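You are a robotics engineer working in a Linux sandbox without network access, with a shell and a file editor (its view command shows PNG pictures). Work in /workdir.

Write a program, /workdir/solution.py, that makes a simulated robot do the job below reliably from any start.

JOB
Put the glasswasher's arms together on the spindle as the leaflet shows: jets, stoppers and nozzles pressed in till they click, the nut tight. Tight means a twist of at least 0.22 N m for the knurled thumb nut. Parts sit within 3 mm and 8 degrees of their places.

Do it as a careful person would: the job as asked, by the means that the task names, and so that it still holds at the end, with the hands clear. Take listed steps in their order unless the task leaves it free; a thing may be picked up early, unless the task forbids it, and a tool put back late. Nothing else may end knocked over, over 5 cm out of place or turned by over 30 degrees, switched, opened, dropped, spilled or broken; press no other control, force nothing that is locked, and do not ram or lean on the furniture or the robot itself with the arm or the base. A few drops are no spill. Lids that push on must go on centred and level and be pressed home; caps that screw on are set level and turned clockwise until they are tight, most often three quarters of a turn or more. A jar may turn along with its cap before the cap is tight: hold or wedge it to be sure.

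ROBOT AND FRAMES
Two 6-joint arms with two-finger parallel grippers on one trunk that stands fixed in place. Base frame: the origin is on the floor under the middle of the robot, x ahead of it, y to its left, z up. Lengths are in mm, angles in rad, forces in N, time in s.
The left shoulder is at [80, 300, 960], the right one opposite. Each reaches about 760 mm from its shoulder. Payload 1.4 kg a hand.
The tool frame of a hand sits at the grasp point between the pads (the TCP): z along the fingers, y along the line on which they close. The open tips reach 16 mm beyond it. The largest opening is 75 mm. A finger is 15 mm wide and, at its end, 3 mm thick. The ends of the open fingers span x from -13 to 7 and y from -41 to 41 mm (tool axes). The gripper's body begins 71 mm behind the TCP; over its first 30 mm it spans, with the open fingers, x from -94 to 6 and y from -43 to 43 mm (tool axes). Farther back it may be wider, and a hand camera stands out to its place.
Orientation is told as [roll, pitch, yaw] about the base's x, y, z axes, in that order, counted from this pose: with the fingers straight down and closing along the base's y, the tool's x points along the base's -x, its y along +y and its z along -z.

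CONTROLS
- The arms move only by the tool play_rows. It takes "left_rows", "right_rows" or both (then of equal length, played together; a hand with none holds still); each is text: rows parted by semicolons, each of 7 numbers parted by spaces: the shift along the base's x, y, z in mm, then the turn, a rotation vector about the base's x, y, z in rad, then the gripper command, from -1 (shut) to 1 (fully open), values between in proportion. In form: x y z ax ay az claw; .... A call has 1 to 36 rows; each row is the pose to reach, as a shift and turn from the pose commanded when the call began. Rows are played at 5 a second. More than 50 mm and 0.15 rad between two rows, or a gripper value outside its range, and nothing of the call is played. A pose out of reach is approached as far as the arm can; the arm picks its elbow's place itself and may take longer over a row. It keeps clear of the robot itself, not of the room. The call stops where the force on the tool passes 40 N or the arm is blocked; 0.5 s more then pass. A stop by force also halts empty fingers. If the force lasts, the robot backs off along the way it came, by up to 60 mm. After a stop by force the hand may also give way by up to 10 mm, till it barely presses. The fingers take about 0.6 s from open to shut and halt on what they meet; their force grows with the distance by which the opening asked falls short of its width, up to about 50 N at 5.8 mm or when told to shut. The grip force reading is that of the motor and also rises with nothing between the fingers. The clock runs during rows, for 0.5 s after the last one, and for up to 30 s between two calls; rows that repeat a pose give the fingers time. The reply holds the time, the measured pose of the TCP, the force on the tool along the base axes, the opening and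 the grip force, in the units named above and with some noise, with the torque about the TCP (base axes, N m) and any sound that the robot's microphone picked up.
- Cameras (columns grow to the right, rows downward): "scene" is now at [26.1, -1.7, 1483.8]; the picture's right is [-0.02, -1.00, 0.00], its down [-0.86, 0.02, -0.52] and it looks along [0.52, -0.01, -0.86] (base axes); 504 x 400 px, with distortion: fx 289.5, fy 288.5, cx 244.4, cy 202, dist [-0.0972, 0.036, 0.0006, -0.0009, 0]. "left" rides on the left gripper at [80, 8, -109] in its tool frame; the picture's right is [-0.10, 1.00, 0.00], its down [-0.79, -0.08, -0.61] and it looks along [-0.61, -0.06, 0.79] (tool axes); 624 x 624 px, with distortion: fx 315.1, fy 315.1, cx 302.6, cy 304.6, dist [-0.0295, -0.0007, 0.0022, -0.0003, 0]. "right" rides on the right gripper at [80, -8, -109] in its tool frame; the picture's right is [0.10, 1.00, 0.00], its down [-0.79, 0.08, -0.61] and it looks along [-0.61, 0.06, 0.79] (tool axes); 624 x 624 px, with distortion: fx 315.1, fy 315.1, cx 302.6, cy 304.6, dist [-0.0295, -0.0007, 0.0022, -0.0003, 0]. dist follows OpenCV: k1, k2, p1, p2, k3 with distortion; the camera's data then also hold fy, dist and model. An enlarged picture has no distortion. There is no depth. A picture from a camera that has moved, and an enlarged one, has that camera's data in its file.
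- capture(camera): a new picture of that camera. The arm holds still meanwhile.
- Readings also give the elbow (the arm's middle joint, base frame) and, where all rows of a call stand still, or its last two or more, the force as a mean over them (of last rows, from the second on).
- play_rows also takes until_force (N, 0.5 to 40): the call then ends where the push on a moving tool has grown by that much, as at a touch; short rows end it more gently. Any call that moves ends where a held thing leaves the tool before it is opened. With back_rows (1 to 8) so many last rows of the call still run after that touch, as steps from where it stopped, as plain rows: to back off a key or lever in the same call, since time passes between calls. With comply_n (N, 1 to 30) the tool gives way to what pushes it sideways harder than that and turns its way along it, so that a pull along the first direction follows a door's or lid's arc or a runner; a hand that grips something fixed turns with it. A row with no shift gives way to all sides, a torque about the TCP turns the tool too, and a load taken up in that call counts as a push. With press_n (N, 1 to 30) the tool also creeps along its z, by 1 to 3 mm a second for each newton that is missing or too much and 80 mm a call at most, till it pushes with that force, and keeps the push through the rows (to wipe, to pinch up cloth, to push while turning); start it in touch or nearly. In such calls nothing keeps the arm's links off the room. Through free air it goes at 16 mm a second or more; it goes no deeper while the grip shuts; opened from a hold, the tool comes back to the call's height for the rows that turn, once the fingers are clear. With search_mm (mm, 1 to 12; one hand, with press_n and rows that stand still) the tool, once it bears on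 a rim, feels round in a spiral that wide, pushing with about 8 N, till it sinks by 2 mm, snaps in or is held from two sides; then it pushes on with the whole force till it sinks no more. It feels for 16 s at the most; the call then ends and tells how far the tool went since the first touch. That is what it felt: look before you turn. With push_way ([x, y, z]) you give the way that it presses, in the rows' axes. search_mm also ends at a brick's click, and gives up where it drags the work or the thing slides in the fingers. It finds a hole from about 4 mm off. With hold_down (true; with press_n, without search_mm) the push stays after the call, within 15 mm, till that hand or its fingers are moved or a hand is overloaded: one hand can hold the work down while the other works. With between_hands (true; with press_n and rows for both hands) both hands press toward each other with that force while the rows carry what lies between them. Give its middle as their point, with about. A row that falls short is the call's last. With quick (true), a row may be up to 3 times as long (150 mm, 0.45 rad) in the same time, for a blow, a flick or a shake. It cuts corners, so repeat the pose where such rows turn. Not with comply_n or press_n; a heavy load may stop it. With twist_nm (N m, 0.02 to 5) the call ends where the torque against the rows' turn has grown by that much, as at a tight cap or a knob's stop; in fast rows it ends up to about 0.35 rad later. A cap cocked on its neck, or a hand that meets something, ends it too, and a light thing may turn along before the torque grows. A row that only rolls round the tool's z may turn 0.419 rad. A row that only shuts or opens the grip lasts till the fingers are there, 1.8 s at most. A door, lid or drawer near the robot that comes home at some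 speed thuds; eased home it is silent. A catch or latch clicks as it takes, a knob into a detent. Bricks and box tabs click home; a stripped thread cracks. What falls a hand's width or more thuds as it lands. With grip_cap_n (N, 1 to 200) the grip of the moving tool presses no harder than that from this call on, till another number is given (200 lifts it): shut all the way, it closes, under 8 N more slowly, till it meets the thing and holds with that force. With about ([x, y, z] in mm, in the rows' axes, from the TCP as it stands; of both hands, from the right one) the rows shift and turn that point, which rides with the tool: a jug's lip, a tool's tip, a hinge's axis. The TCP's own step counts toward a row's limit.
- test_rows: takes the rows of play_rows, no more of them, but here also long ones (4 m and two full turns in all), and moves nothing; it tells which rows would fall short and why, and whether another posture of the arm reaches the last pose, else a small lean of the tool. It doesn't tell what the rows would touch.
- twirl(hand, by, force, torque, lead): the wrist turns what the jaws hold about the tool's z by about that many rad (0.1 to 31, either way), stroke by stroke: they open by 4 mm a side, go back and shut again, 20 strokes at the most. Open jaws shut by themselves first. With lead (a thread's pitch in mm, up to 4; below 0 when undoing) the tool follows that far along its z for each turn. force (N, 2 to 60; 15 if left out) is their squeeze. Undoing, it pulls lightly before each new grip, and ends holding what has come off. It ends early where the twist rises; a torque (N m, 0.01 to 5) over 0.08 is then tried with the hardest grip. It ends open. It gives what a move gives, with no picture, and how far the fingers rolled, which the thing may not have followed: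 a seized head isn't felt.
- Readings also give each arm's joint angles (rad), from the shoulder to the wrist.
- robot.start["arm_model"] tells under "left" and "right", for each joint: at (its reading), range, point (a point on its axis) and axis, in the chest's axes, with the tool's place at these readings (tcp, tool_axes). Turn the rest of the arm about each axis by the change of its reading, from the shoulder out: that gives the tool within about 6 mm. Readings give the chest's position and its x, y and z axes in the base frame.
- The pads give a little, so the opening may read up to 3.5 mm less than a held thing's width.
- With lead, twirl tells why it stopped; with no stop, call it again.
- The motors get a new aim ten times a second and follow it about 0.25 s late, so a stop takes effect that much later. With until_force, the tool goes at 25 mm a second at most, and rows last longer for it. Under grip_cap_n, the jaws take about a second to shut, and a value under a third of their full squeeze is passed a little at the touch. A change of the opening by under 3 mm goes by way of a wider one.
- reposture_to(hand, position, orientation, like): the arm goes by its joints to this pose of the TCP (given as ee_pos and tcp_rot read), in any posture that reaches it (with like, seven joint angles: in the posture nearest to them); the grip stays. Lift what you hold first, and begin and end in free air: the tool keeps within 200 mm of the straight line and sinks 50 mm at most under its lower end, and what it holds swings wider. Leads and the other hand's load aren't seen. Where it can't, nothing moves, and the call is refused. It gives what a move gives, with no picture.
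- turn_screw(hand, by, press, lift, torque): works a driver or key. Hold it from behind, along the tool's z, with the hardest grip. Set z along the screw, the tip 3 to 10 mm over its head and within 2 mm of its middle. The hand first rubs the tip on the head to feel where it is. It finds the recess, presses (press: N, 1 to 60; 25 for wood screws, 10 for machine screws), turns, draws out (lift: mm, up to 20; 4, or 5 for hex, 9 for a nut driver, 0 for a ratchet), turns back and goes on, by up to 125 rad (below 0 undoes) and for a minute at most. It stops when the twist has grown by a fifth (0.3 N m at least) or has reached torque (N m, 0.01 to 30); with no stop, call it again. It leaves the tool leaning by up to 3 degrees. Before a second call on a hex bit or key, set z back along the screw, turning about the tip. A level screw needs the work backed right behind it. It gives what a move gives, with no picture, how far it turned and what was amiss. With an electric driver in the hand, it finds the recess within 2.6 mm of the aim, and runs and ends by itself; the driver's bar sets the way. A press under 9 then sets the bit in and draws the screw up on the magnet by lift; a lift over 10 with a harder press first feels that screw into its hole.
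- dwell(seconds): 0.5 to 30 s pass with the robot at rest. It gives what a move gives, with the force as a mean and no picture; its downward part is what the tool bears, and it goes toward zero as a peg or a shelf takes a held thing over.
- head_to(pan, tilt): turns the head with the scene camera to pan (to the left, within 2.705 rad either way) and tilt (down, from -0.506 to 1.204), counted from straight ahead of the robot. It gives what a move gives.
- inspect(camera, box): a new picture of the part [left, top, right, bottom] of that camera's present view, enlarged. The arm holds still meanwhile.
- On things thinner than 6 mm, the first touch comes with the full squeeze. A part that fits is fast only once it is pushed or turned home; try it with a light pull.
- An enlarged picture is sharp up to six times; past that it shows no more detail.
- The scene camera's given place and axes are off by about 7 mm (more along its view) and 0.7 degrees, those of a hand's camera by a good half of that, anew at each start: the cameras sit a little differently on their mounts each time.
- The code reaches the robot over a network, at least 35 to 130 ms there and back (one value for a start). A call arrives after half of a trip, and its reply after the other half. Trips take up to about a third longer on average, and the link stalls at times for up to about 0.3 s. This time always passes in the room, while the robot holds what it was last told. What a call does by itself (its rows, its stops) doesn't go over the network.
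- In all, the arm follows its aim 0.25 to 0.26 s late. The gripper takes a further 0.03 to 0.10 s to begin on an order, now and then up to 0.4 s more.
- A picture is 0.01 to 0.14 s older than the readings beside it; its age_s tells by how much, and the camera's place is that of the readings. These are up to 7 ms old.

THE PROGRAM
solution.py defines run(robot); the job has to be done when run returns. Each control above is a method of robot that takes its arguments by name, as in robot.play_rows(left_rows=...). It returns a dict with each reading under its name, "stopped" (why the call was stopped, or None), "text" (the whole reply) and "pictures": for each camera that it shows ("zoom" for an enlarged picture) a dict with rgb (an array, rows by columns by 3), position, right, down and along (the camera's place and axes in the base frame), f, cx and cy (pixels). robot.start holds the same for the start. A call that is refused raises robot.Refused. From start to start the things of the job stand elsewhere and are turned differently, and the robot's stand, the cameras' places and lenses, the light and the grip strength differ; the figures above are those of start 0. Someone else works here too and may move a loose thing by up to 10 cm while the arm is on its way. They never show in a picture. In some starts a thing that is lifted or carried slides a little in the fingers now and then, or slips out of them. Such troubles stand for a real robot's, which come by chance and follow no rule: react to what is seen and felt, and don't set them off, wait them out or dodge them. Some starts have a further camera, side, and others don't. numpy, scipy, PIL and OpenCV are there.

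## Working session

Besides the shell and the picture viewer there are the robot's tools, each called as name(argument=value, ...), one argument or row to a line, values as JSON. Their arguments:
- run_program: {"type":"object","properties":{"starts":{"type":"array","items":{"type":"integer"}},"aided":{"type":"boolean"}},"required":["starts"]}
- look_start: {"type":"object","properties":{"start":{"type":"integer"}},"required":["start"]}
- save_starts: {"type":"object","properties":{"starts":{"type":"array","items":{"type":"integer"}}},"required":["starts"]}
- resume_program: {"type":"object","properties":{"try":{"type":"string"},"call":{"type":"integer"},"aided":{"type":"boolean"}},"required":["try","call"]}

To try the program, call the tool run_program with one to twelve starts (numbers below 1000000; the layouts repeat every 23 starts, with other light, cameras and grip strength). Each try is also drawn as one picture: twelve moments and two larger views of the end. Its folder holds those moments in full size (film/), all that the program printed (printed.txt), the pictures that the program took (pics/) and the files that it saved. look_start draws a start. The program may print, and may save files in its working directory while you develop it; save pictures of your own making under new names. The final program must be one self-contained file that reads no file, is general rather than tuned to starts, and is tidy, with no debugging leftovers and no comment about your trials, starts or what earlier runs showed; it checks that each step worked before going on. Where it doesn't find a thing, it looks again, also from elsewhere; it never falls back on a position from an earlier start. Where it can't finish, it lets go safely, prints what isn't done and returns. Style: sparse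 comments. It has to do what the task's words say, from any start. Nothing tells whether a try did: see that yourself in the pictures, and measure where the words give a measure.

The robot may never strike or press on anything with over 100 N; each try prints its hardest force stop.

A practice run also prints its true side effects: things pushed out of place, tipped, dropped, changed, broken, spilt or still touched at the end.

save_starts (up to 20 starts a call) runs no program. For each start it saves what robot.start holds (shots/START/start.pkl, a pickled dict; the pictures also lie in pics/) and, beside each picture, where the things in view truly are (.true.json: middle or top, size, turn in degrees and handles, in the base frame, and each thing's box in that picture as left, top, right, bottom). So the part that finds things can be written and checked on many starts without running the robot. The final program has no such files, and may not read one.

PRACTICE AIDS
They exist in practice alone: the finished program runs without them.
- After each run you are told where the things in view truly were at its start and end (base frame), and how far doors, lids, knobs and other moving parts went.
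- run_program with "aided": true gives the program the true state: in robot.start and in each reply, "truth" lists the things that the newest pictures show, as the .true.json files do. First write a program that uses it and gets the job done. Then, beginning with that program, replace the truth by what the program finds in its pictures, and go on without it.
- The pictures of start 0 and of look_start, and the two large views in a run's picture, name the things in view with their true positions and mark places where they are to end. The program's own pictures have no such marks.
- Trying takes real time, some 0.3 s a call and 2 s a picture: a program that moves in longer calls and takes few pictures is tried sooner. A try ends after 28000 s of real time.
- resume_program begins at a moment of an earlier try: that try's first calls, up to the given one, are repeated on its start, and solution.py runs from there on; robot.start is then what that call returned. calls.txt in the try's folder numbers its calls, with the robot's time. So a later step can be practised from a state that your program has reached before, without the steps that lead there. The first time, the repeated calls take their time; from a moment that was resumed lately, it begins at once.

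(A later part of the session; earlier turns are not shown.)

run_program(
  starts=[43,44,45,46,47,48,50,51,57,63,95,101],
  aided=false,
)

```text
start 43: the program ran to its end; ended at 1751 s after 828 calls; force stops 0; side effects: none; picture: runs/043_start43/film.png
truly, at the start (base frame, mm): plastic wash arm middle [539.0, 179.0, 753.0], turned -1.0 degrees; spacer sleeve middle [434.0, 54.0, 755.0], turned 66.0 degrees; steel rinse arm middle [527.0, 255.0, 751.0], turned -1.0 degrees; bearing bush middle [492.0, 341.0, 746.0], turned 154.0 degrees; bearing bush middle [679.0, 91.0, 746.0], turned 64.0 degrees; knurled thumb nut middle [675.0, -224.0, 749.0], turned -65.0 degrees; yellow wash jet middle [554.0, -522.0, 751.0], turned -164.0 degrees; blue wash jet middle [397.0, -418.0, 751.0], turned 128.0 degrees; blue wash jet middle [536.0, -221.0, 751.0], turned 23.0 degrees; blue wash jet middle [489.0, -144.0, 751.0], turned 98.0 degrees; blue wash jet middle [353.0, -145.0, 751.0], turned -133.0 degrees; yellow wash jet middle [521.0, 40.0, 756.0], turned 107.0 degrees; end stopper middle [583.0, -170.0, 749.0], turned 153.0 degrees; end stopper middle [414.0, -466.0, 749.0], turned -65.0 degrees; red rinse nozzle middle [543.0, -143.0, 756.0], turned -65.0 degrees; red rinse nozzle middle [374.0, -375.0, 751.0], turned 162.0 degrees
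truly, at the end (base frame, mm): plastic wash arm middle [545.0, -49.0, 785.0], turned -90.0 degrees; spacer sleeve middle [545.0, -50.0, 809.0], turned 50.0 degrees; steel rinse arm middle [545.0, -50.0, 836.0], turned 0.0 degrees; bearing bush middle [546.0, -51.0, 848.0], turned 124.0 degrees; bearing bush middle [545.0, -51.0, 766.0], turned 16.0 degrees; knurled thumb nut middle [545.0, -50.0, 863.0], turned -66.0 degrees; yellow wash jet middle [545.0, 67.0, 801.0], turned -104.0 degrees; blue wash jet middle [545.0, -99.0, 801.0], turned 158.0 degrees; blue wash jet middle [545.0, 34.0, 801.0], turned -109.0 degrees; blue wash jet middle [545.0, -132.0, 801.0], turned 98.0 degrees; blue wash jet middle [545.0, 1.0, 801.0], turned -103.0 degrees; yellow wash jet middle [546.0, -165.0, 801.0], turned 61.0 degrees; end stopper middle [544.0, 100.0, 800.0], turned -178.0 degrees; end stopper middle [546.0, -198.0, 800.0], turned -20.0 degrees; red rinse nozzle middle [485.0, -50.0, 851.0], turned -79.0 degrees; red rinse nozzle middle [430.0, -49.0, 851.0], turned 178.0 degrees

start 44: the program ran to its end; ended at 1495 s after 712 calls; force stops 0; side effects: none; picture: runs/043_start44/film.png
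truly, at the start (base frame, mm): plastic wash arm middle [546.0, 89.0, 753.0], turned -1.0 degrees; spacer sleeve middle [613.0, 279.0, 755.0], turned -8.0 degrees; steel rinse arm middle [492.0, 199.0, 751.0], turned -1.0 degrees; bearing bush middle [461.0, 315.0, 746.0], turned 160.0 degrees; bearing bush middle [378.0, -15.0, 746.0], turned -150.0 degrees; knurled thumb nut middle [646.0, -242.0, 749.0], turned 7.0 degrees; yellow wash jet middle [629.0, -295.0, 751.0], turned -57.0 degrees; blue wash jet middle [372.0, -257.0, 751.0], turned 113.0 degrees; blue wash jet middle [434.0, -275.0, 751.0], turned 104.0 degrees; blue wash jet middle [650.0, -428.0, 751.0], turned -116.0 degrees; blue wash jet middle [563.0, -584.0, 751.0], turned -125.0 degrees; yellow wash jet middle [641.0, -53.0, 751.0], turned 14.0 degrees; end stopper middle [415.0, -549.0, 749.0], turned -10.0 degrees; end stopper middle [358.0, -382.0, 749.0], turned -119.0 degrees; red rinse nozzle middle [387.0, -143.0, 751.0], turned -138.0 degrees; red rinse nozzle middle [524.0, -160.0, 756.0], turned 46.0 degrees
truly, at the end (base frame, mm): plastic wash arm middle [545.0, -101.0, 785.0], turned 90.0 degrees; spacer sleeve middle [546.0, -100.0, 809.0], turned -53.0 degrees; steel rinse arm middle [546.0, -100.0, 836.0], turned 0.0 degrees; bearing bush middle [545.0, -100.0, 848.0], turned 116.0 degrees; bearing bush middle [545.0, -101.0, 766.0], turned -169.0 degrees; knurled thumb nut middle [545.0, -100.0, 863.0], turned 20.0 degrees; yellow wash jet middle [546.0, -217.0, 801.0], turned -41.0 degrees; blue wash jet middle [545.0, -51.0, 801.0], turned 113.0 degrees; blue wash jet middle [545.0, -151.0, 801.0], turned 120.0 degrees; blue wash jet middle [545.0, -18.0, 801.0],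 turned -71.0 degrees; blue wash jet middle [546.0, -184.0, 801.0], turned -80.0 degrees; yellow wash jet middle [544.0, 15.0, 801.0], turned 59.0 degrees; end stopper middle [544.0, 48.0, 800.0], turned 50.0 degrees; end stopper middle [546.0, -250.0, 800.0], turned -104.0 degrees; red rinse nozzle middle [661.0, -101.0, 851.0], turned 178.0 degrees; red rinse nozzle middle [486.0, -100.0, 851.0], turned 45.0 degrees

start 45: the program ran to its end; ended at 1771 s after 808 calls; force stops 0; side effects: none; picture: runs/043_start45/film.png
truly, at the start (base frame, mm): plastic wash arm middle [505.0, 283.0, 753.0], turned -2.0 degrees; spacer sleeve middle [673.0, 150.0, 755.0], turned -120.0 degrees; steel rinse arm middle [674.0, 524.0, 751.0], turned 87.0 degrees; bearing bush middle [336.0, 386.0, 746.0], turned -36.0 degrees; bearing bush middle [469.0, 427.0, 746.0], turned 35.0 degrees; knurled thumb nut middle [372.0, 102.0, 749.0], turned 60.0 degrees; yellow wash jet middle [517.0, -105.0, 751.0], turned 8.0 degrees; blue wash jet middle [425.0, -429.0, 751.0], turned 128.0 degrees; blue wash jet middle [319.0, -52.0, 751.0], turned -106.0 degrees; blue wash jet middle [463.0, -18.0, 748.0], turned 111.0 degrees; yellow wash jet middle [354.0, -80.0, 751.0], turned -22.0 degrees; end stopper middle [382.0, -228.0, 749.0], turned 178.0 degrees; end stopper middle [517.0, -437.0, 749.0], turned 92.0 degrees; red rinse nozzle middle [666.0, 102.0, 751.0], turned -66.0 degrees; red rinse nozzle middle [381.0, -309.0, 751.0], turned -29.0 degrees; red rinse nozzle middle [546.0, -26.0, 756.0], turned 116.0 degrees
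truly, at the end (base frame, mm): plastic wash arm middle [544.0, 49.0, 785.0], turned -90.0 degrees; spacer sleeve middle [545.0, 50.0, 809.0], turned -105.0 degrees; steel rinse arm middle [545.0, 50.0, 836.0], turned 0.0 degrees; bearing bush middle [545.0, 50.0, 848.0], turned -111.0 degrees; bearing bush middle [545.0, 50.0, 766.0], turned -8.0 degrees; knurled thumb nut middle [545.0, 50.0, 863.0], turned 39.0 degrees; yellow wash jet middle [544.0, 165.0, 801.0], turned -6.0 degrees; blue wash jet middle [544.0, -1.0, 801.0], turned -24.0 degrees; blue wash jet middle [545.0, -34.0, 801.0], turned 142.0 degrees; blue wash jet middle [544.0, 132.0, 801.0], turned 15.0 degrees; yellow wash jet middle [545.0, -67.0, 801.0], turned -37.0 degrees; end stopper middle [545.0, -100.0, 800.0], turned -167.0 degrees; end stopper middle [544.0, 198.0, 800.0], turned -180.0 degrees; red rinse nozzle middle [659.0, 50.0, 851.0], turned -67.0 degrees; red rinse nozzle middle [485.0, 50.0, 851.0], turned 101.0 degrees; red rinse nozzle middle [605.0, 50.0, 852.0], turned 116.0 degrees

start 46: the program ran to its end; ended at 1742 s after 840 calls; force stops 0; side effects: none; picture: runs/043_start46/film.png
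truly, at the start (base frame, mm): plastic wash arm middle [500.0, 148.0, 753.0], turned 8.0 degrees; spacer sleeve middle [442.0, 440.0, 755.0], turned -74.0 degrees; steel rinse arm middle [630.0, 358.0, 751.0], turned 77.0 degrees; bearing bush middle [511.0, 372.0, 746.0], turned -94.0 degrees; bearing bush middle [513.0, 267.0, 746.0], turned 79.0 degrees; knurled thumb nut middle [637.0, -158.0, 749.0], turned -1.0 degrees; yellow wash jet middle [621.0, -502.0, 751.0], turned -176.0 degrees; blue wash jet middle [364.0, -14.0, 751.0], turned -28.0 degrees; blue wash jet middle [359.0, -335.0, 751.0], turned 13.0 degrees; blue wash jet middle [500.0, -256.0, 751.0], turned -88.0 degrees; blue wash jet middle [386.0, -474.0, 751.0], turned 69.0 degrees; yellow wash jet middle [639.0, -398.0, 751.0], turned -26.0 degrees; end stopper middle [456.0, -219.0, 749.0], turned 151.0 degrees; end stopper middle [482.0, -534.0, 749.0], turned 93.0 degrees; red rinse nozzle middle [381.0, -75.0, 751.0], turned -131.0 degrees; red rinse nozzle middle [340.0, -251.0, 751.0], turned -149.0 degrees
truly, at the end (base frame, mm): plastic wash arm middle [545.0, -51.0, 785.0], turned -90.0 degrees; spacer sleeve middle [545.0, -51.0, 809.0], turned -118.0 degrees; steel rinse arm middle [546.0, -50.0, 836.0], turned 0.0 degrees; bearing bush middle [546.0, -50.0, 848.0], turned -139.0 degrees; bearing bush middle [545.0, -50.0, 766.0], turned 49.0 degrees; knurled thumb nut middle [545.0, -50.0, 863.0], turned -5.0 degrees; yellow wash jet middle [544.0, 65.0, 801.0], turned -132.0 degrees; blue wash jet middle [545.0, -1.0, 801.0], turned -14.0 degrees; blue wash jet middle [545.0, -134.0, 801.0], turned 29.0 degrees; blue wash jet middle [545.0, 32.0, 801.0], turned -147.0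 degrees; blue wash jet middle [545.0, -101.0, 801.0], turned 130.0 degrees; yellow wash jet middle [545.0, -167.0, 801.0], turned 3.0 degrees; end stopper middle [544.0, 98.0, 800.0], turned -179.0 degrees; end stopper middle [545.0, -200.0, 800.0], turned 138.0 degrees; red rinse nozzle middle [606.0, -50.0, 851.0], turned -162.0 degrees; red rinse nozzle middle [431.0, -50.0, 851.0], turned -164.0 degrees

start 47: the program ran to its end; ended at 2123 s after 937 calls; force stops 0; side effects: none; picture: runs/043_start47/film.png
truly, at the start (base frame, mm): plastic wash arm middle [528.0, 250.0, 753.0], turned -20.0 degrees; spacer sleeve middle [439.0, 447.0, 755.0], turned -107.0 degrees; steel rinse arm middle [499.0, 371.0, 751.0], turned -1.0 degrees; bearing bush middle [554.0, 532.0, 746.0], turned 179.0 degrees; bearing bush middle [553.0, 441.0, 746.0], turned -78.0 degrees; knurled thumb nut middle [390.0, 49.0, 749.0], turned 100.0 degrees; yellow wash jet middle [587.0, -124.0, 751.0], turned 111.0 degrees; blue wash jet middle [544.0, 0.0, 756.0], turned -17.0 degrees; blue wash jet middle [470.0, -385.0, 751.0], turned 32.0 degrees; blue wash jet middle [394.0, -104.0, 751.0], turned 54.0 degrees; blue wash jet middle [602.0, -378.0, 751.0], turned 166.0 degrees; yellow wash jet middle [644.0, -412.0, 751.0], turned -87.0 degrees; end stopper middle [422.0, -298.0, 749.0], turned 22.0 degrees; end stopper middle [630.0, -173.0, 749.0], turned 125.0 degrees; red rinse nozzle middle [509.0, 90.0, 751.0], turned 160.0 degrees; red rinse nozzle middle [622.0, -57.0, 751.0], turned 51.0 degrees
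truly, at the end (base frame, mm): plastic wash arm middle [545.0, 50.0, 785.0], turned -90.0 degrees; spacer sleeve middle [545.0, 50.0, 809.0], turned -153.0 degrees; steel rinse arm middle [544.0, 50.0, 836.0], turned 0.0 degrees; bearing bush middle [546.0, 50.0, 848.0], turned 119.0 degrees; bearing bush middle [545.0, 51.0, 766.0], turned -121.0 degrees; knurled thumb nut middle [545.0, 50.0, 863.0], turned 67.0 degrees; yellow wash jet middle [545.0, -66.0, 801.0], turned 140.0 degrees; blue wash jet middle [545.0, 100.0, 801.0], turned -17.0 degrees; blue wash jet middle [545.0, 133.0, 801.0], turned -13.0 degrees; blue wash jet middle [545.0, 0.0, 801.0], turned 53.0 degrees; blue wash jet middle [545.0, -33.0, 801.0], turned -117.0 degrees; yellow wash jet middle [544.0, 166.0, 801.0], turned -57.0 degrees; end stopper middle [546.0, -99.0, 800.0], turned 36.0 degrees; end stopper middle [544.0, 199.0, 800.0], turned 170.0 degrees; red rinse nozzle middle [659.0, 50.0, 851.0], turned -167.0 degrees; red rinse nozzle middle [604.0, 50.0, 851.0], turned -10.0 degrees

start 48: the program ran to its end; ended at 1872 s after 868 calls; force stops 0; side effects: none; picture: runs/043_start48/film.png
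truly, at the start (base frame, mm): plastic wash arm middle [521.0, 443.0, 753.0], turned 0.0 degrees; spacer sleeve middle [682.0, 84.0, 755.0], turned -121.0 degrees; steel rinse arm middle [507.0, 206.0, 751.0], turned -44.0 degrees; bearing bush middle [433.0, 368.0, 746.0], turned -80.0 degrees; bearing bush middle [347.0, 111.0, 746.0], turned 153.0 degrees; knurled thumb nut middle [396.0, 35.0, 749.0], turned 88.0 degrees; yellow wash jet middle [415.0, -395.0, 751.0], turned 150.0 degrees; blue wash jet middle [374.0, -303.0, 751.0], turned 167.0 degrees; blue wash jet middle [474.0, -45.0, 756.0], turned 147.0 degrees; blue wash jet middle [535.0, -221.0, 751.0], turned -59.0 degrees; blue wash jet middle [320.0, -184.0, 751.0], turned -109.0 degrees; yellow wash jet middle [596.0, 27.0, 751.0], turned 53.0 degrees; end stopper middle [638.0, -507.0, 749.0], turned -39.0 degrees; end stopper middle [615.0, -209.0, 749.0], turned -54.0 degrees; red rinse nozzle middle [493.0, 35.0, 751.0], turned 151.0 degrees; red rinse nozzle middle [345.0, -86.0, 751.0], turned 66.0 degrees
truly, at the end (base frame, mm): plastic wash arm middle [545.0, -51.0, 785.0], turned -90.0 degrees; spacer sleeve middle [546.0, -50.0, 809.0], turned -122.0 degrees; steel rinse arm middle [544.0, -50.0, 836.0], turned 0.0 degrees; bearing bush middle [546.0, -50.0, 848.0], turned -126.0 degrees; bearing bush middle [545.0, -50.0, 766.0], turned 124.0 degrees; knurled thumb nut middle [545.0, -50.0, 863.0], turned 58.0 degrees; yellow wash jet middle [544.0, 65.0, 801.0], turned -165.0 degrees; blue wash jet middle [545.0, -101.0, 801.0], turned -178.0 degrees; blue wash jet middle [545.0, 32.0, 801.0], turned 33.0 degrees; blue wash jet middle [545.0, -134.0, 801.0], turned -45.0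 degrees; blue wash jet middle [545.0, -1.0, 801.0], turned -76.0 degrees; yellow wash jet middle [545.0, -167.0, 801.0], turned 6.0 degrees; end stopper middle [544.0, 98.0, 800.0], turned 21.0 degrees; end stopper middle [545.0, -200.0, 800.0], turned -54.0 degrees; red rinse nozzle middle [659.0, -50.0, 851.0], turned 151.0 degrees; red rinse nozzle middle [429.0, -51.0, 852.0], turned -10.0 degrees

start 50: the program ran to its end; ended at 1681 s after 768 calls; force stops 0; side effects: none; picture: runs/043_start50/film.png
truly, at the start (base frame, mm): plastic wash arm middle [557.0, 188.0, 753.0], turned -2.0 degrees; spacer sleeve middle [350.0, -22.0, 755.0], turned 22.0 degrees; steel rinse arm middle [708.0, 376.0, 751.0], turned -107.0 degrees; bearing bush middle [363.0, 86.0, 746.0], turned 94.0 degrees; bearing bush middle [536.0, 417.0, 746.0], turned 139.0 degrees; knurled thumb nut middle [384.0, -280.0, 749.0], turned 133.0 degrees; yellow wash jet middle [462.0, -197.0, 751.0], turned 27.0 degrees; blue wash jet middle [611.0, 2.0, 751.0], turned -28.0 degrees; blue wash jet middle [348.0, -229.0, 751.0], turned 142.0 degrees; blue wash jet middle [529.0, -169.0, 756.0], turned 175.0 degrees; blue wash jet middle [476.0, -528.0, 751.0], turned -59.0 degrees; end stopper middle [516.0, -502.0, 749.0], turned 176.0 degrees; end stopper middle [612.0, -509.0, 749.0], turned -166.0 degrees; red rinse nozzle middle [413.0, -65.0, 751.0], turned -133.0 degrees; red rinse nozzle middle [673.0, -406.0, 751.0], turned -169.0 degrees; red rinse nozzle middle [362.0, -193.0, 751.0], turned 154.0 degrees
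truly, at the end (base frame, mm): plastic wash arm middle [545.0, -51.0, 785.0], turned -90.0 degrees; spacer sleeve middle [545.0, -50.0, 809.0], turned 8.0 degrees; steel rinse arm middle [546.0, -50.0, 836.0], turned -180.0 degrees; bearing bush middle [545.0, -50.0, 766.0], turned 63.0 degrees; bearing bush middle [546.0, -50.0, 848.0], turned 94.0 degrees; knurled thumb nut middle [545.0, -50.0, 863.0], turned 149.0 degrees; yellow wash jet middle [546.0, -167.0, 801.0], turned 28.0 degrees; blue wash jet middle [545.0, -1.0, 801.0], turned -27.0 degrees; blue wash jet middle [545.0, -134.0, 801.0], turned 143.0 degrees; blue wash jet middle [545.0, 32.0, 801.0], turned 102.0 degrees; blue wash jet middle [545.0, -101.0, 801.0], turned 1.0 degrees; yellow wash jet middle [544.0, 65.0, 801.0], turned 135.0 degrees; end stopper middle [546.0, -200.0, 800.0], turned -139.0 degrees; end stopper middle [544.0, 98.0, 800.0], turned -106.0 degrees; red rinse nozzle middle [606.0, -50.0, 851.0], turned 167.0 degrees; red rinse nozzle middle [661.0, -49.0, 851.0], turned -154.0 degrees

start 51: the program ran to its end; ended at 4132 s after 1966 calls; force stops 0; side effects: arm nut is still touched; picture: runs/043_start51/film.png
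truly, at the start (base frame, mm): plastic wash arm middle [589.0, 39.0, 753.0], turned -166.0 degrees; spacer sleeve middle [642.0, 196.0, 755.0], turned 6.0 degrees; steel rinse arm middle [441.0, 142.0, 751.0], turned 179.0 degrees; bearing bush middle [377.0, 229.0, 746.0], turned -87.0 degrees; bearing bush middle [412.0, 289.0, 746.0], turned 91.0 degrees; knurled thumb nut middle [644.0, -308.0, 749.0], turned 69.0 degrees; yellow wash jet middle [600.0, -525.0, 751.0], turned -90.0 degrees; blue wash jet middle [369.0, -144.0, 751.0], turned -50.0 degrees; blue wash jet middle [479.0, -241.0, 753.0], turned 135.0 degrees; blue wash jet middle [603.0, -576.0, 751.0], turned -6.0 degrees; yellow wash jet middle [282.0, -316.0, 751.0], turned 115.0 degrees; end stopper middle [553.0, -282.0, 749.0], turned 163.0 degrees; end stopper middle [431.0, -279.0, 749.0], turned -60.0 degrees; red rinse nozzle middle [599.0, -441.0, 751.0], turned -180.0 degrees; red rinse nozzle middle [420.0, -675.0, 751.0], turned -124.0 degrees; red rinse nozzle middle [461.0, -378.0, 751.0], turned 11.0 degrees
truly, at the end (base frame, mm): plastic wash arm middle [495.0, -201.0, 785.0], turned -90.0 degrees; spacer sleeve middle [495.0, -200.0, 809.0], turned -24.0 degrees; steel rinse arm middle [496.0, -200.0, 836.0], turned 180.0 degrees; bearing bush middle [495.0, -200.0, 848.0], turned 28.0 degrees; knurled thumb nut middle [494.0, -200.0, 864.0], turned 33.0 degrees; yellow wash jet middle [494.0, -85.0, 801.0], turned 45.0 degrees; blue wash jet middle [494.0, -151.0, 801.0], turned -49.0 degrees; blue wash jet middle [495.0, -251.0, 801.0], turned -165.0 degrees; blue wash jet middle [495.0, -284.0, 801.0], turned -7.0 degrees; blue wash jet middle [494.0, -118.0, 801.0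], turned 58.0 degrees; yellow wash jet middle [495.0, -317.0, 801.0], turned 112.0 degrees; end stopper middle [495.0, -350.0, 800.0], turned 164.0 degrees; end stopper middle [494.0, -52.0, 800.0], turned -15.0 degrees; red rinse nozzle middle [599.0, -441.0, 751.0], turned -180.0 degrees; red rinse nozzle middle [461.0, -378.0, 751.0], turned 11.0 degrees; leaflet middle [815.0, -298.0, 873.0], turned -80.0 degrees

start 57: the program ran to its end; ended at 1616 s after 774 calls; force stops 0; side effects: none; picture: runs/043_start57/film.png
truly, at the start (base frame, mm): plastic wash arm middle [550.0, 238.0, 753.0], turned -175.0 degrees; spacer sleeve middle [375.0, 141.0, 755.0], turned -68.0 degrees; steel rinse arm middle [545.0, 352.0, 751.0], turned 15.0 degrees; bearing bush middle [442.0, 467.0, 746.0], turned -87.0 degrees; bearing bush middle [378.0, 18.0, 746.0], turned -127.0 degrees; knurled thumb nut middle [411.0, -85.0, 749.0], turned -14.0 degrees; yellow wash jet middle [396.0, -297.0, 751.0], turned -161.0 degrees; blue wash jet middle [486.0, 67.0, 751.0], turned 5.0 degrees; blue wash jet middle [404.0, -466.0, 751.0], turned 35.0 degrees; blue wash jet middle [617.0, -366.0, 751.0], turned -68.0 degrees; blue wash jet middle [652.0, -298.0, 751.0], turned -91.0 degrees; yellow wash jet middle [434.0, -265.0, 763.0], turned -2.0 degrees; end stopper middle [427.0, -146.0, 749.0], turned 131.0 degrees; end stopper middle [605.0, -487.0, 749.0], turned 77.0 degrees; red rinse nozzle middle [572.0, -86.0, 756.0], turned -138.0 degrees; red rinse nozzle middle [339.0, -232.0, 751.0], turned 114.0 degrees
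truly, at the end (base frame, mm): plastic wash arm middle [545.0, -1.0, 785.0], turned 90.0 degrees; spacer sleeve middle [546.0, 0.0, 809.0], turned -69.0 degrees; steel rinse arm middle [546.0, -1.0, 836.0], turned 0.0 degrees; bearing bush middle [546.0, 0.0, 848.0], turned -147.0 degrees; bearing bush middle [545.0, 0.0, 766.0], turned -142.0 degrees; knurled thumb nut middle [545.0, 0.0, 863.0], turned -30.0 degrees; yellow wash jet middle [545.0, -117.0, 801.0], turned -146.0 degrees; blue wash jet middle [545.0, 49.0, 801.0], turned 6.0 degrees; blue wash jet middle [545.0, -51.0, 801.0], turned 96.0 degrees; blue wash jet middle [545.0, -84.0, 801.0], turned -39.0 degrees; blue wash jet middle [545.0, 82.0, 801.0], turned -63.0 degrees; yellow wash jet middle [545.0, 115.0, 801.0], turned 27.0 degrees; end stopper middle [545.0, -150.0, 800.0], turned 131.0 degrees; end stopper middle [545.0, 148.0, 800.0], turned 136.0 degrees; red rinse nozzle middle [431.0, 0.0, 851.0], turned -141.0 degrees; red rinse nozzle middle [606.0, -1.0, 852.0], turned 113.0 degrees

start 63: the program ran to its end; ended at 2228 s after 995 calls; force stops 0; side effects: none; picture: runs/043_start63/film.png
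truly, at the start (base frame, mm): plastic wash arm middle [342.0, 66.0, 753.0], turned -88.0 degrees; spacer sleeve middle [645.0, 139.0, 755.0], turned -16.0 degrees; steel rinse arm middle [547.0, 307.0, 751.0], turned -16.0 degrees; bearing bush middle [419.0, 155.0, 746.0], turned 11.0 degrees; bearing bush middle [452.0, 446.0, 746.0], turned -33.0 degrees; knurled thumb nut middle [353.0, -407.0, 749.0], turned 103.0 degrees; yellow wash jet middle [396.0, -323.0, 751.0], turned -167.0 degrees; blue wash jet middle [554.0, 34.0, 756.0], turned 31.0 degrees; blue wash jet middle [640.0, -126.0, 751.0], turned -116.0 degrees; blue wash jet middle [404.0, -471.0, 751.0], turned 92.0 degrees; blue wash jet middle [515.0, -181.0, 751.0], turned -88.0 degrees; yellow wash jet middle [397.0, -83.0, 751.0], turned -49.0 degrees; end stopper middle [644.0, -296.0, 749.0], turned 156.0 degrees; end stopper middle [397.0, -177.0, 749.0], turned -134.0 degrees; red rinse nozzle middle [478.0, 59.0, 751.0], turned 169.0 degrees; red rinse nozzle middle [456.0, -74.0, 751.0], turned -25.0 degrees
truly, at the end (base frame, mm): plastic wash arm middle [544.0, 0.0, 785.0], turned -90.0 degrees; spacer sleeve middle [545.0, 0.0, 809.0], turned -31.0 degrees; steel rinse arm middle [546.0, 0.0, 836.0], turned 0.0 degrees; bearing bush middle [545.0, -1.0, 848.0], turned -4.0 degrees; bearing bush middle [545.0, 0.0, 766.0], turned -76.0 degrees; knurled thumb nut middle [545.0, 0.0, 863.0], turned 150.0 degrees; yellow wash jet middle [544.0, -116.0, 801.0], turned -152.0 degrees; blue wash jet middle [544.0, 83.0, 801.0], turned 44.0 degrees; blue wash jet middle [544.0, -83.0, 801.0], turned -101.0 degrees; blue wash jet middle [544.0, -50.0, 801.0], turned 153.0 degrees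; blue wash jet middle [544.0, 50.0, 801.0], turned -89.0 degrees; yellow wash jet middle [544.0, 116.0, 801.0], turned -19.0 degrees; end stopper middle [544.0, 149.0, 800.0], turned -46.0 degrees; end stopper middle [544.0, -149.0, 800.0], turned -135.0 degrees; red rinse nozzle middle [661.0, -1.0, 851.0], turned 138.0 degrees; red rinse nozzle middle [486.0, 0.0, 851.0], turned -54.0 degrees

start 95: the program ran to its end; ended at 2036 s after 986 calls; force stops 0; side effects: none; picture: runs/043_start95/film.png
truly, at the start (base frame, mm): plastic wash arm middle [554.0, 251.0, 753.0], turned 1.0 degrees; spacer sleeve middle [414.0, 367.0, 755.0], turned -168.0 degrees; steel rinse arm middle [587.0, 337.0, 751.0], turned 6.0 degrees; bearing bush middle [494.0, 176.0, 746.0], turned 94.0 degrees; bearing bush middle [608.0, 417.0, 746.0], turned -32.0 degrees; knurled thumb nut middle [427.0, 133.0, 749.0], turned 167.0 degrees; yellow wash jet middle [375.0, -77.0, 751.0], turned 88.0 degrees; blue wash jet middle [587.0, -84.0, 756.0], turned 103.0 degrees; blue wash jet middle [405.0, -11.0, 751.0], turned -65.0 degrees; blue wash jet middle [669.0, -376.0, 751.0], turned 100.0 degrees; blue wash jet middle [578.0, -450.0, 751.0], turned 176.0 degrees; yellow wash jet middle [421.0, -307.0, 751.0], turned -162.0 degrees; end stopper middle [464.0, -234.0, 749.0], turned -154.0 degrees; end stopper middle [509.0, -475.0, 749.0], turned -137.0 degrees; red rinse nozzle middle [439.0, -437.0, 751.0], turned -74.0 degrees; red rinse nozzle middle [486.0, -42.0, 751.0], turned 30.0 degrees
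truly, at the end (base frame, mm): plastic wash arm middle [595.0, 1.0, 785.0], turned -90.0 degrees; spacer sleeve middle [595.0, 0.0, 809.0], turned 147.0 degrees; steel rinse arm middle [594.0, -1.0, 836.0], turned 0.0 degrees; bearing bush middle [594.0, 0.0, 766.0], turned 50.0 degrees; bearing bush middle [595.0, 0.0, 848.0], turned -77.0 degrees; knurled thumb nut middle [595.0, 0.0, 863.0], turned 134.0 degrees; yellow wash jet middle [594.0, 117.0, 801.0], turned 119.0 degrees; blue wash jet middle [595.0, 51.0, 801.0], turned 117.0 degrees; blue wash jet middle [595.0, -82.0, 801.0], turned -79.0 degrees; blue wash jet middle [594.0, 84.0, 801.0], turned 141.0 degrees; blue wash jet middle [595.0, -49.0, 801.0], turned -138.0 degrees; yellow wash jet middle [595.0, -115.0, 801.0], turned -147.0 degrees; end stopper middle [594.0, 150.0, 800.0], turned -80.0 degrees; end stopper middle [595.0, -148.0, 800.0], turned -107.0 degrees; red rinse nozzle middle [534.0, -1.0, 851.0], turned -29.0 degrees; red rinse nozzle middle [709.0, 0.0, 852.0], turned 2.0 degrees

start 101: the program ran to its end; ended at 2138 s after 920 calls; force stops 0; side effects: none; picture: runs/043_start101/film.png
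truly, at the start (base frame, mm): plastic wash arm middle [562.0, 79.0, 753.0], turned 5.0 degrees; spacer sleeve middle [479.0, 161.0, 755.0], turned -154.0 degrees; steel rinse arm middle [493.0, 263.0, 751.0], turned 159.0 degrees; bearing bush middle [371.0, -15.0, 746.0], turned 73.0 degrees; bearing bush middle [468.0, -61.0, 746.0], turned -110.0 degrees; knurled thumb nut middle [378.0, -107.0, 749.0], turned -71.0 degrees; yellow wash jet middle [547.0, -267.0, 756.0], turned -9.0 degrees; blue wash jet middle [451.0, -195.0, 751.0], turned 76.0 degrees; blue wash jet middle [494.0, -619.0, 751.0], turned 28.0 degrees; yellow wash jet middle [418.0, -559.0, 751.0], turned -43.0 degrees; end stopper middle [378.0, -393.0, 749.0], turned -133.0 degrees; end stopper middle [387.0, -466.0, 749.0], turned 101.0 degrees; red rinse nozzle middle [392.0, -522.0, 751.0], turned 17.0 degrees; red rinse nozzle middle [542.0, -227.0, 756.0], turned 21.0 degrees; red rinse nozzle middle [371.0, -278.0, 751.0], turned 87.0 degrees; red rinse nozzle middle [602.0, -640.0, 751.0], turned 96.0 degrees
truly, at the end (base frame, mm): plastic wash arm middle [545.0, -151.0, 785.0], turned 90.0 degrees; spacer sleeve middle [546.0, -150.0, 809.0], turned 177.0 degrees; steel rinse arm middle [545.0, -150.0, 836.0], turned -180.0 degrees; bearing bush middle [545.0, -151.0, 766.0], turned 43.0 degrees; bearing bush middle [545.0, -150.0, 848.0], turned -125.0 degrees; knurled thumb nut middle [545.0, -150.0, 863.0], turned -26.0 degrees; yellow wash jet middle [545.0, -267.0, 801.0], turned -100.0 degrees; blue wash jet middle [544.0, -68.0, 801.0], turned -171.0 degrees; blue wash jet middle [544.0, -101.0, 801.0], turned 1.0 degrees; blue wash jet middle [545.0, -201.0, 801.0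], turned 73.0 degrees; blue wash jet middle [545.0, -234.0, 801.0], turned -132.0 degrees; yellow wash jet middle [544.0, -35.0, 801.0], turned -14.0 degrees; end stopper middle [545.0, -300.0, 800.0], turned -118.0 degrees; end stopper middle [544.0, -2.0, 800.0], turned -74.0 degrees; red rinse nozzle middle [430.0, -151.0, 851.0], turned 32.0 degrees; red rinse nozzle middle [605.0, -150.0, 851.0], turned -7.0 degrees
```

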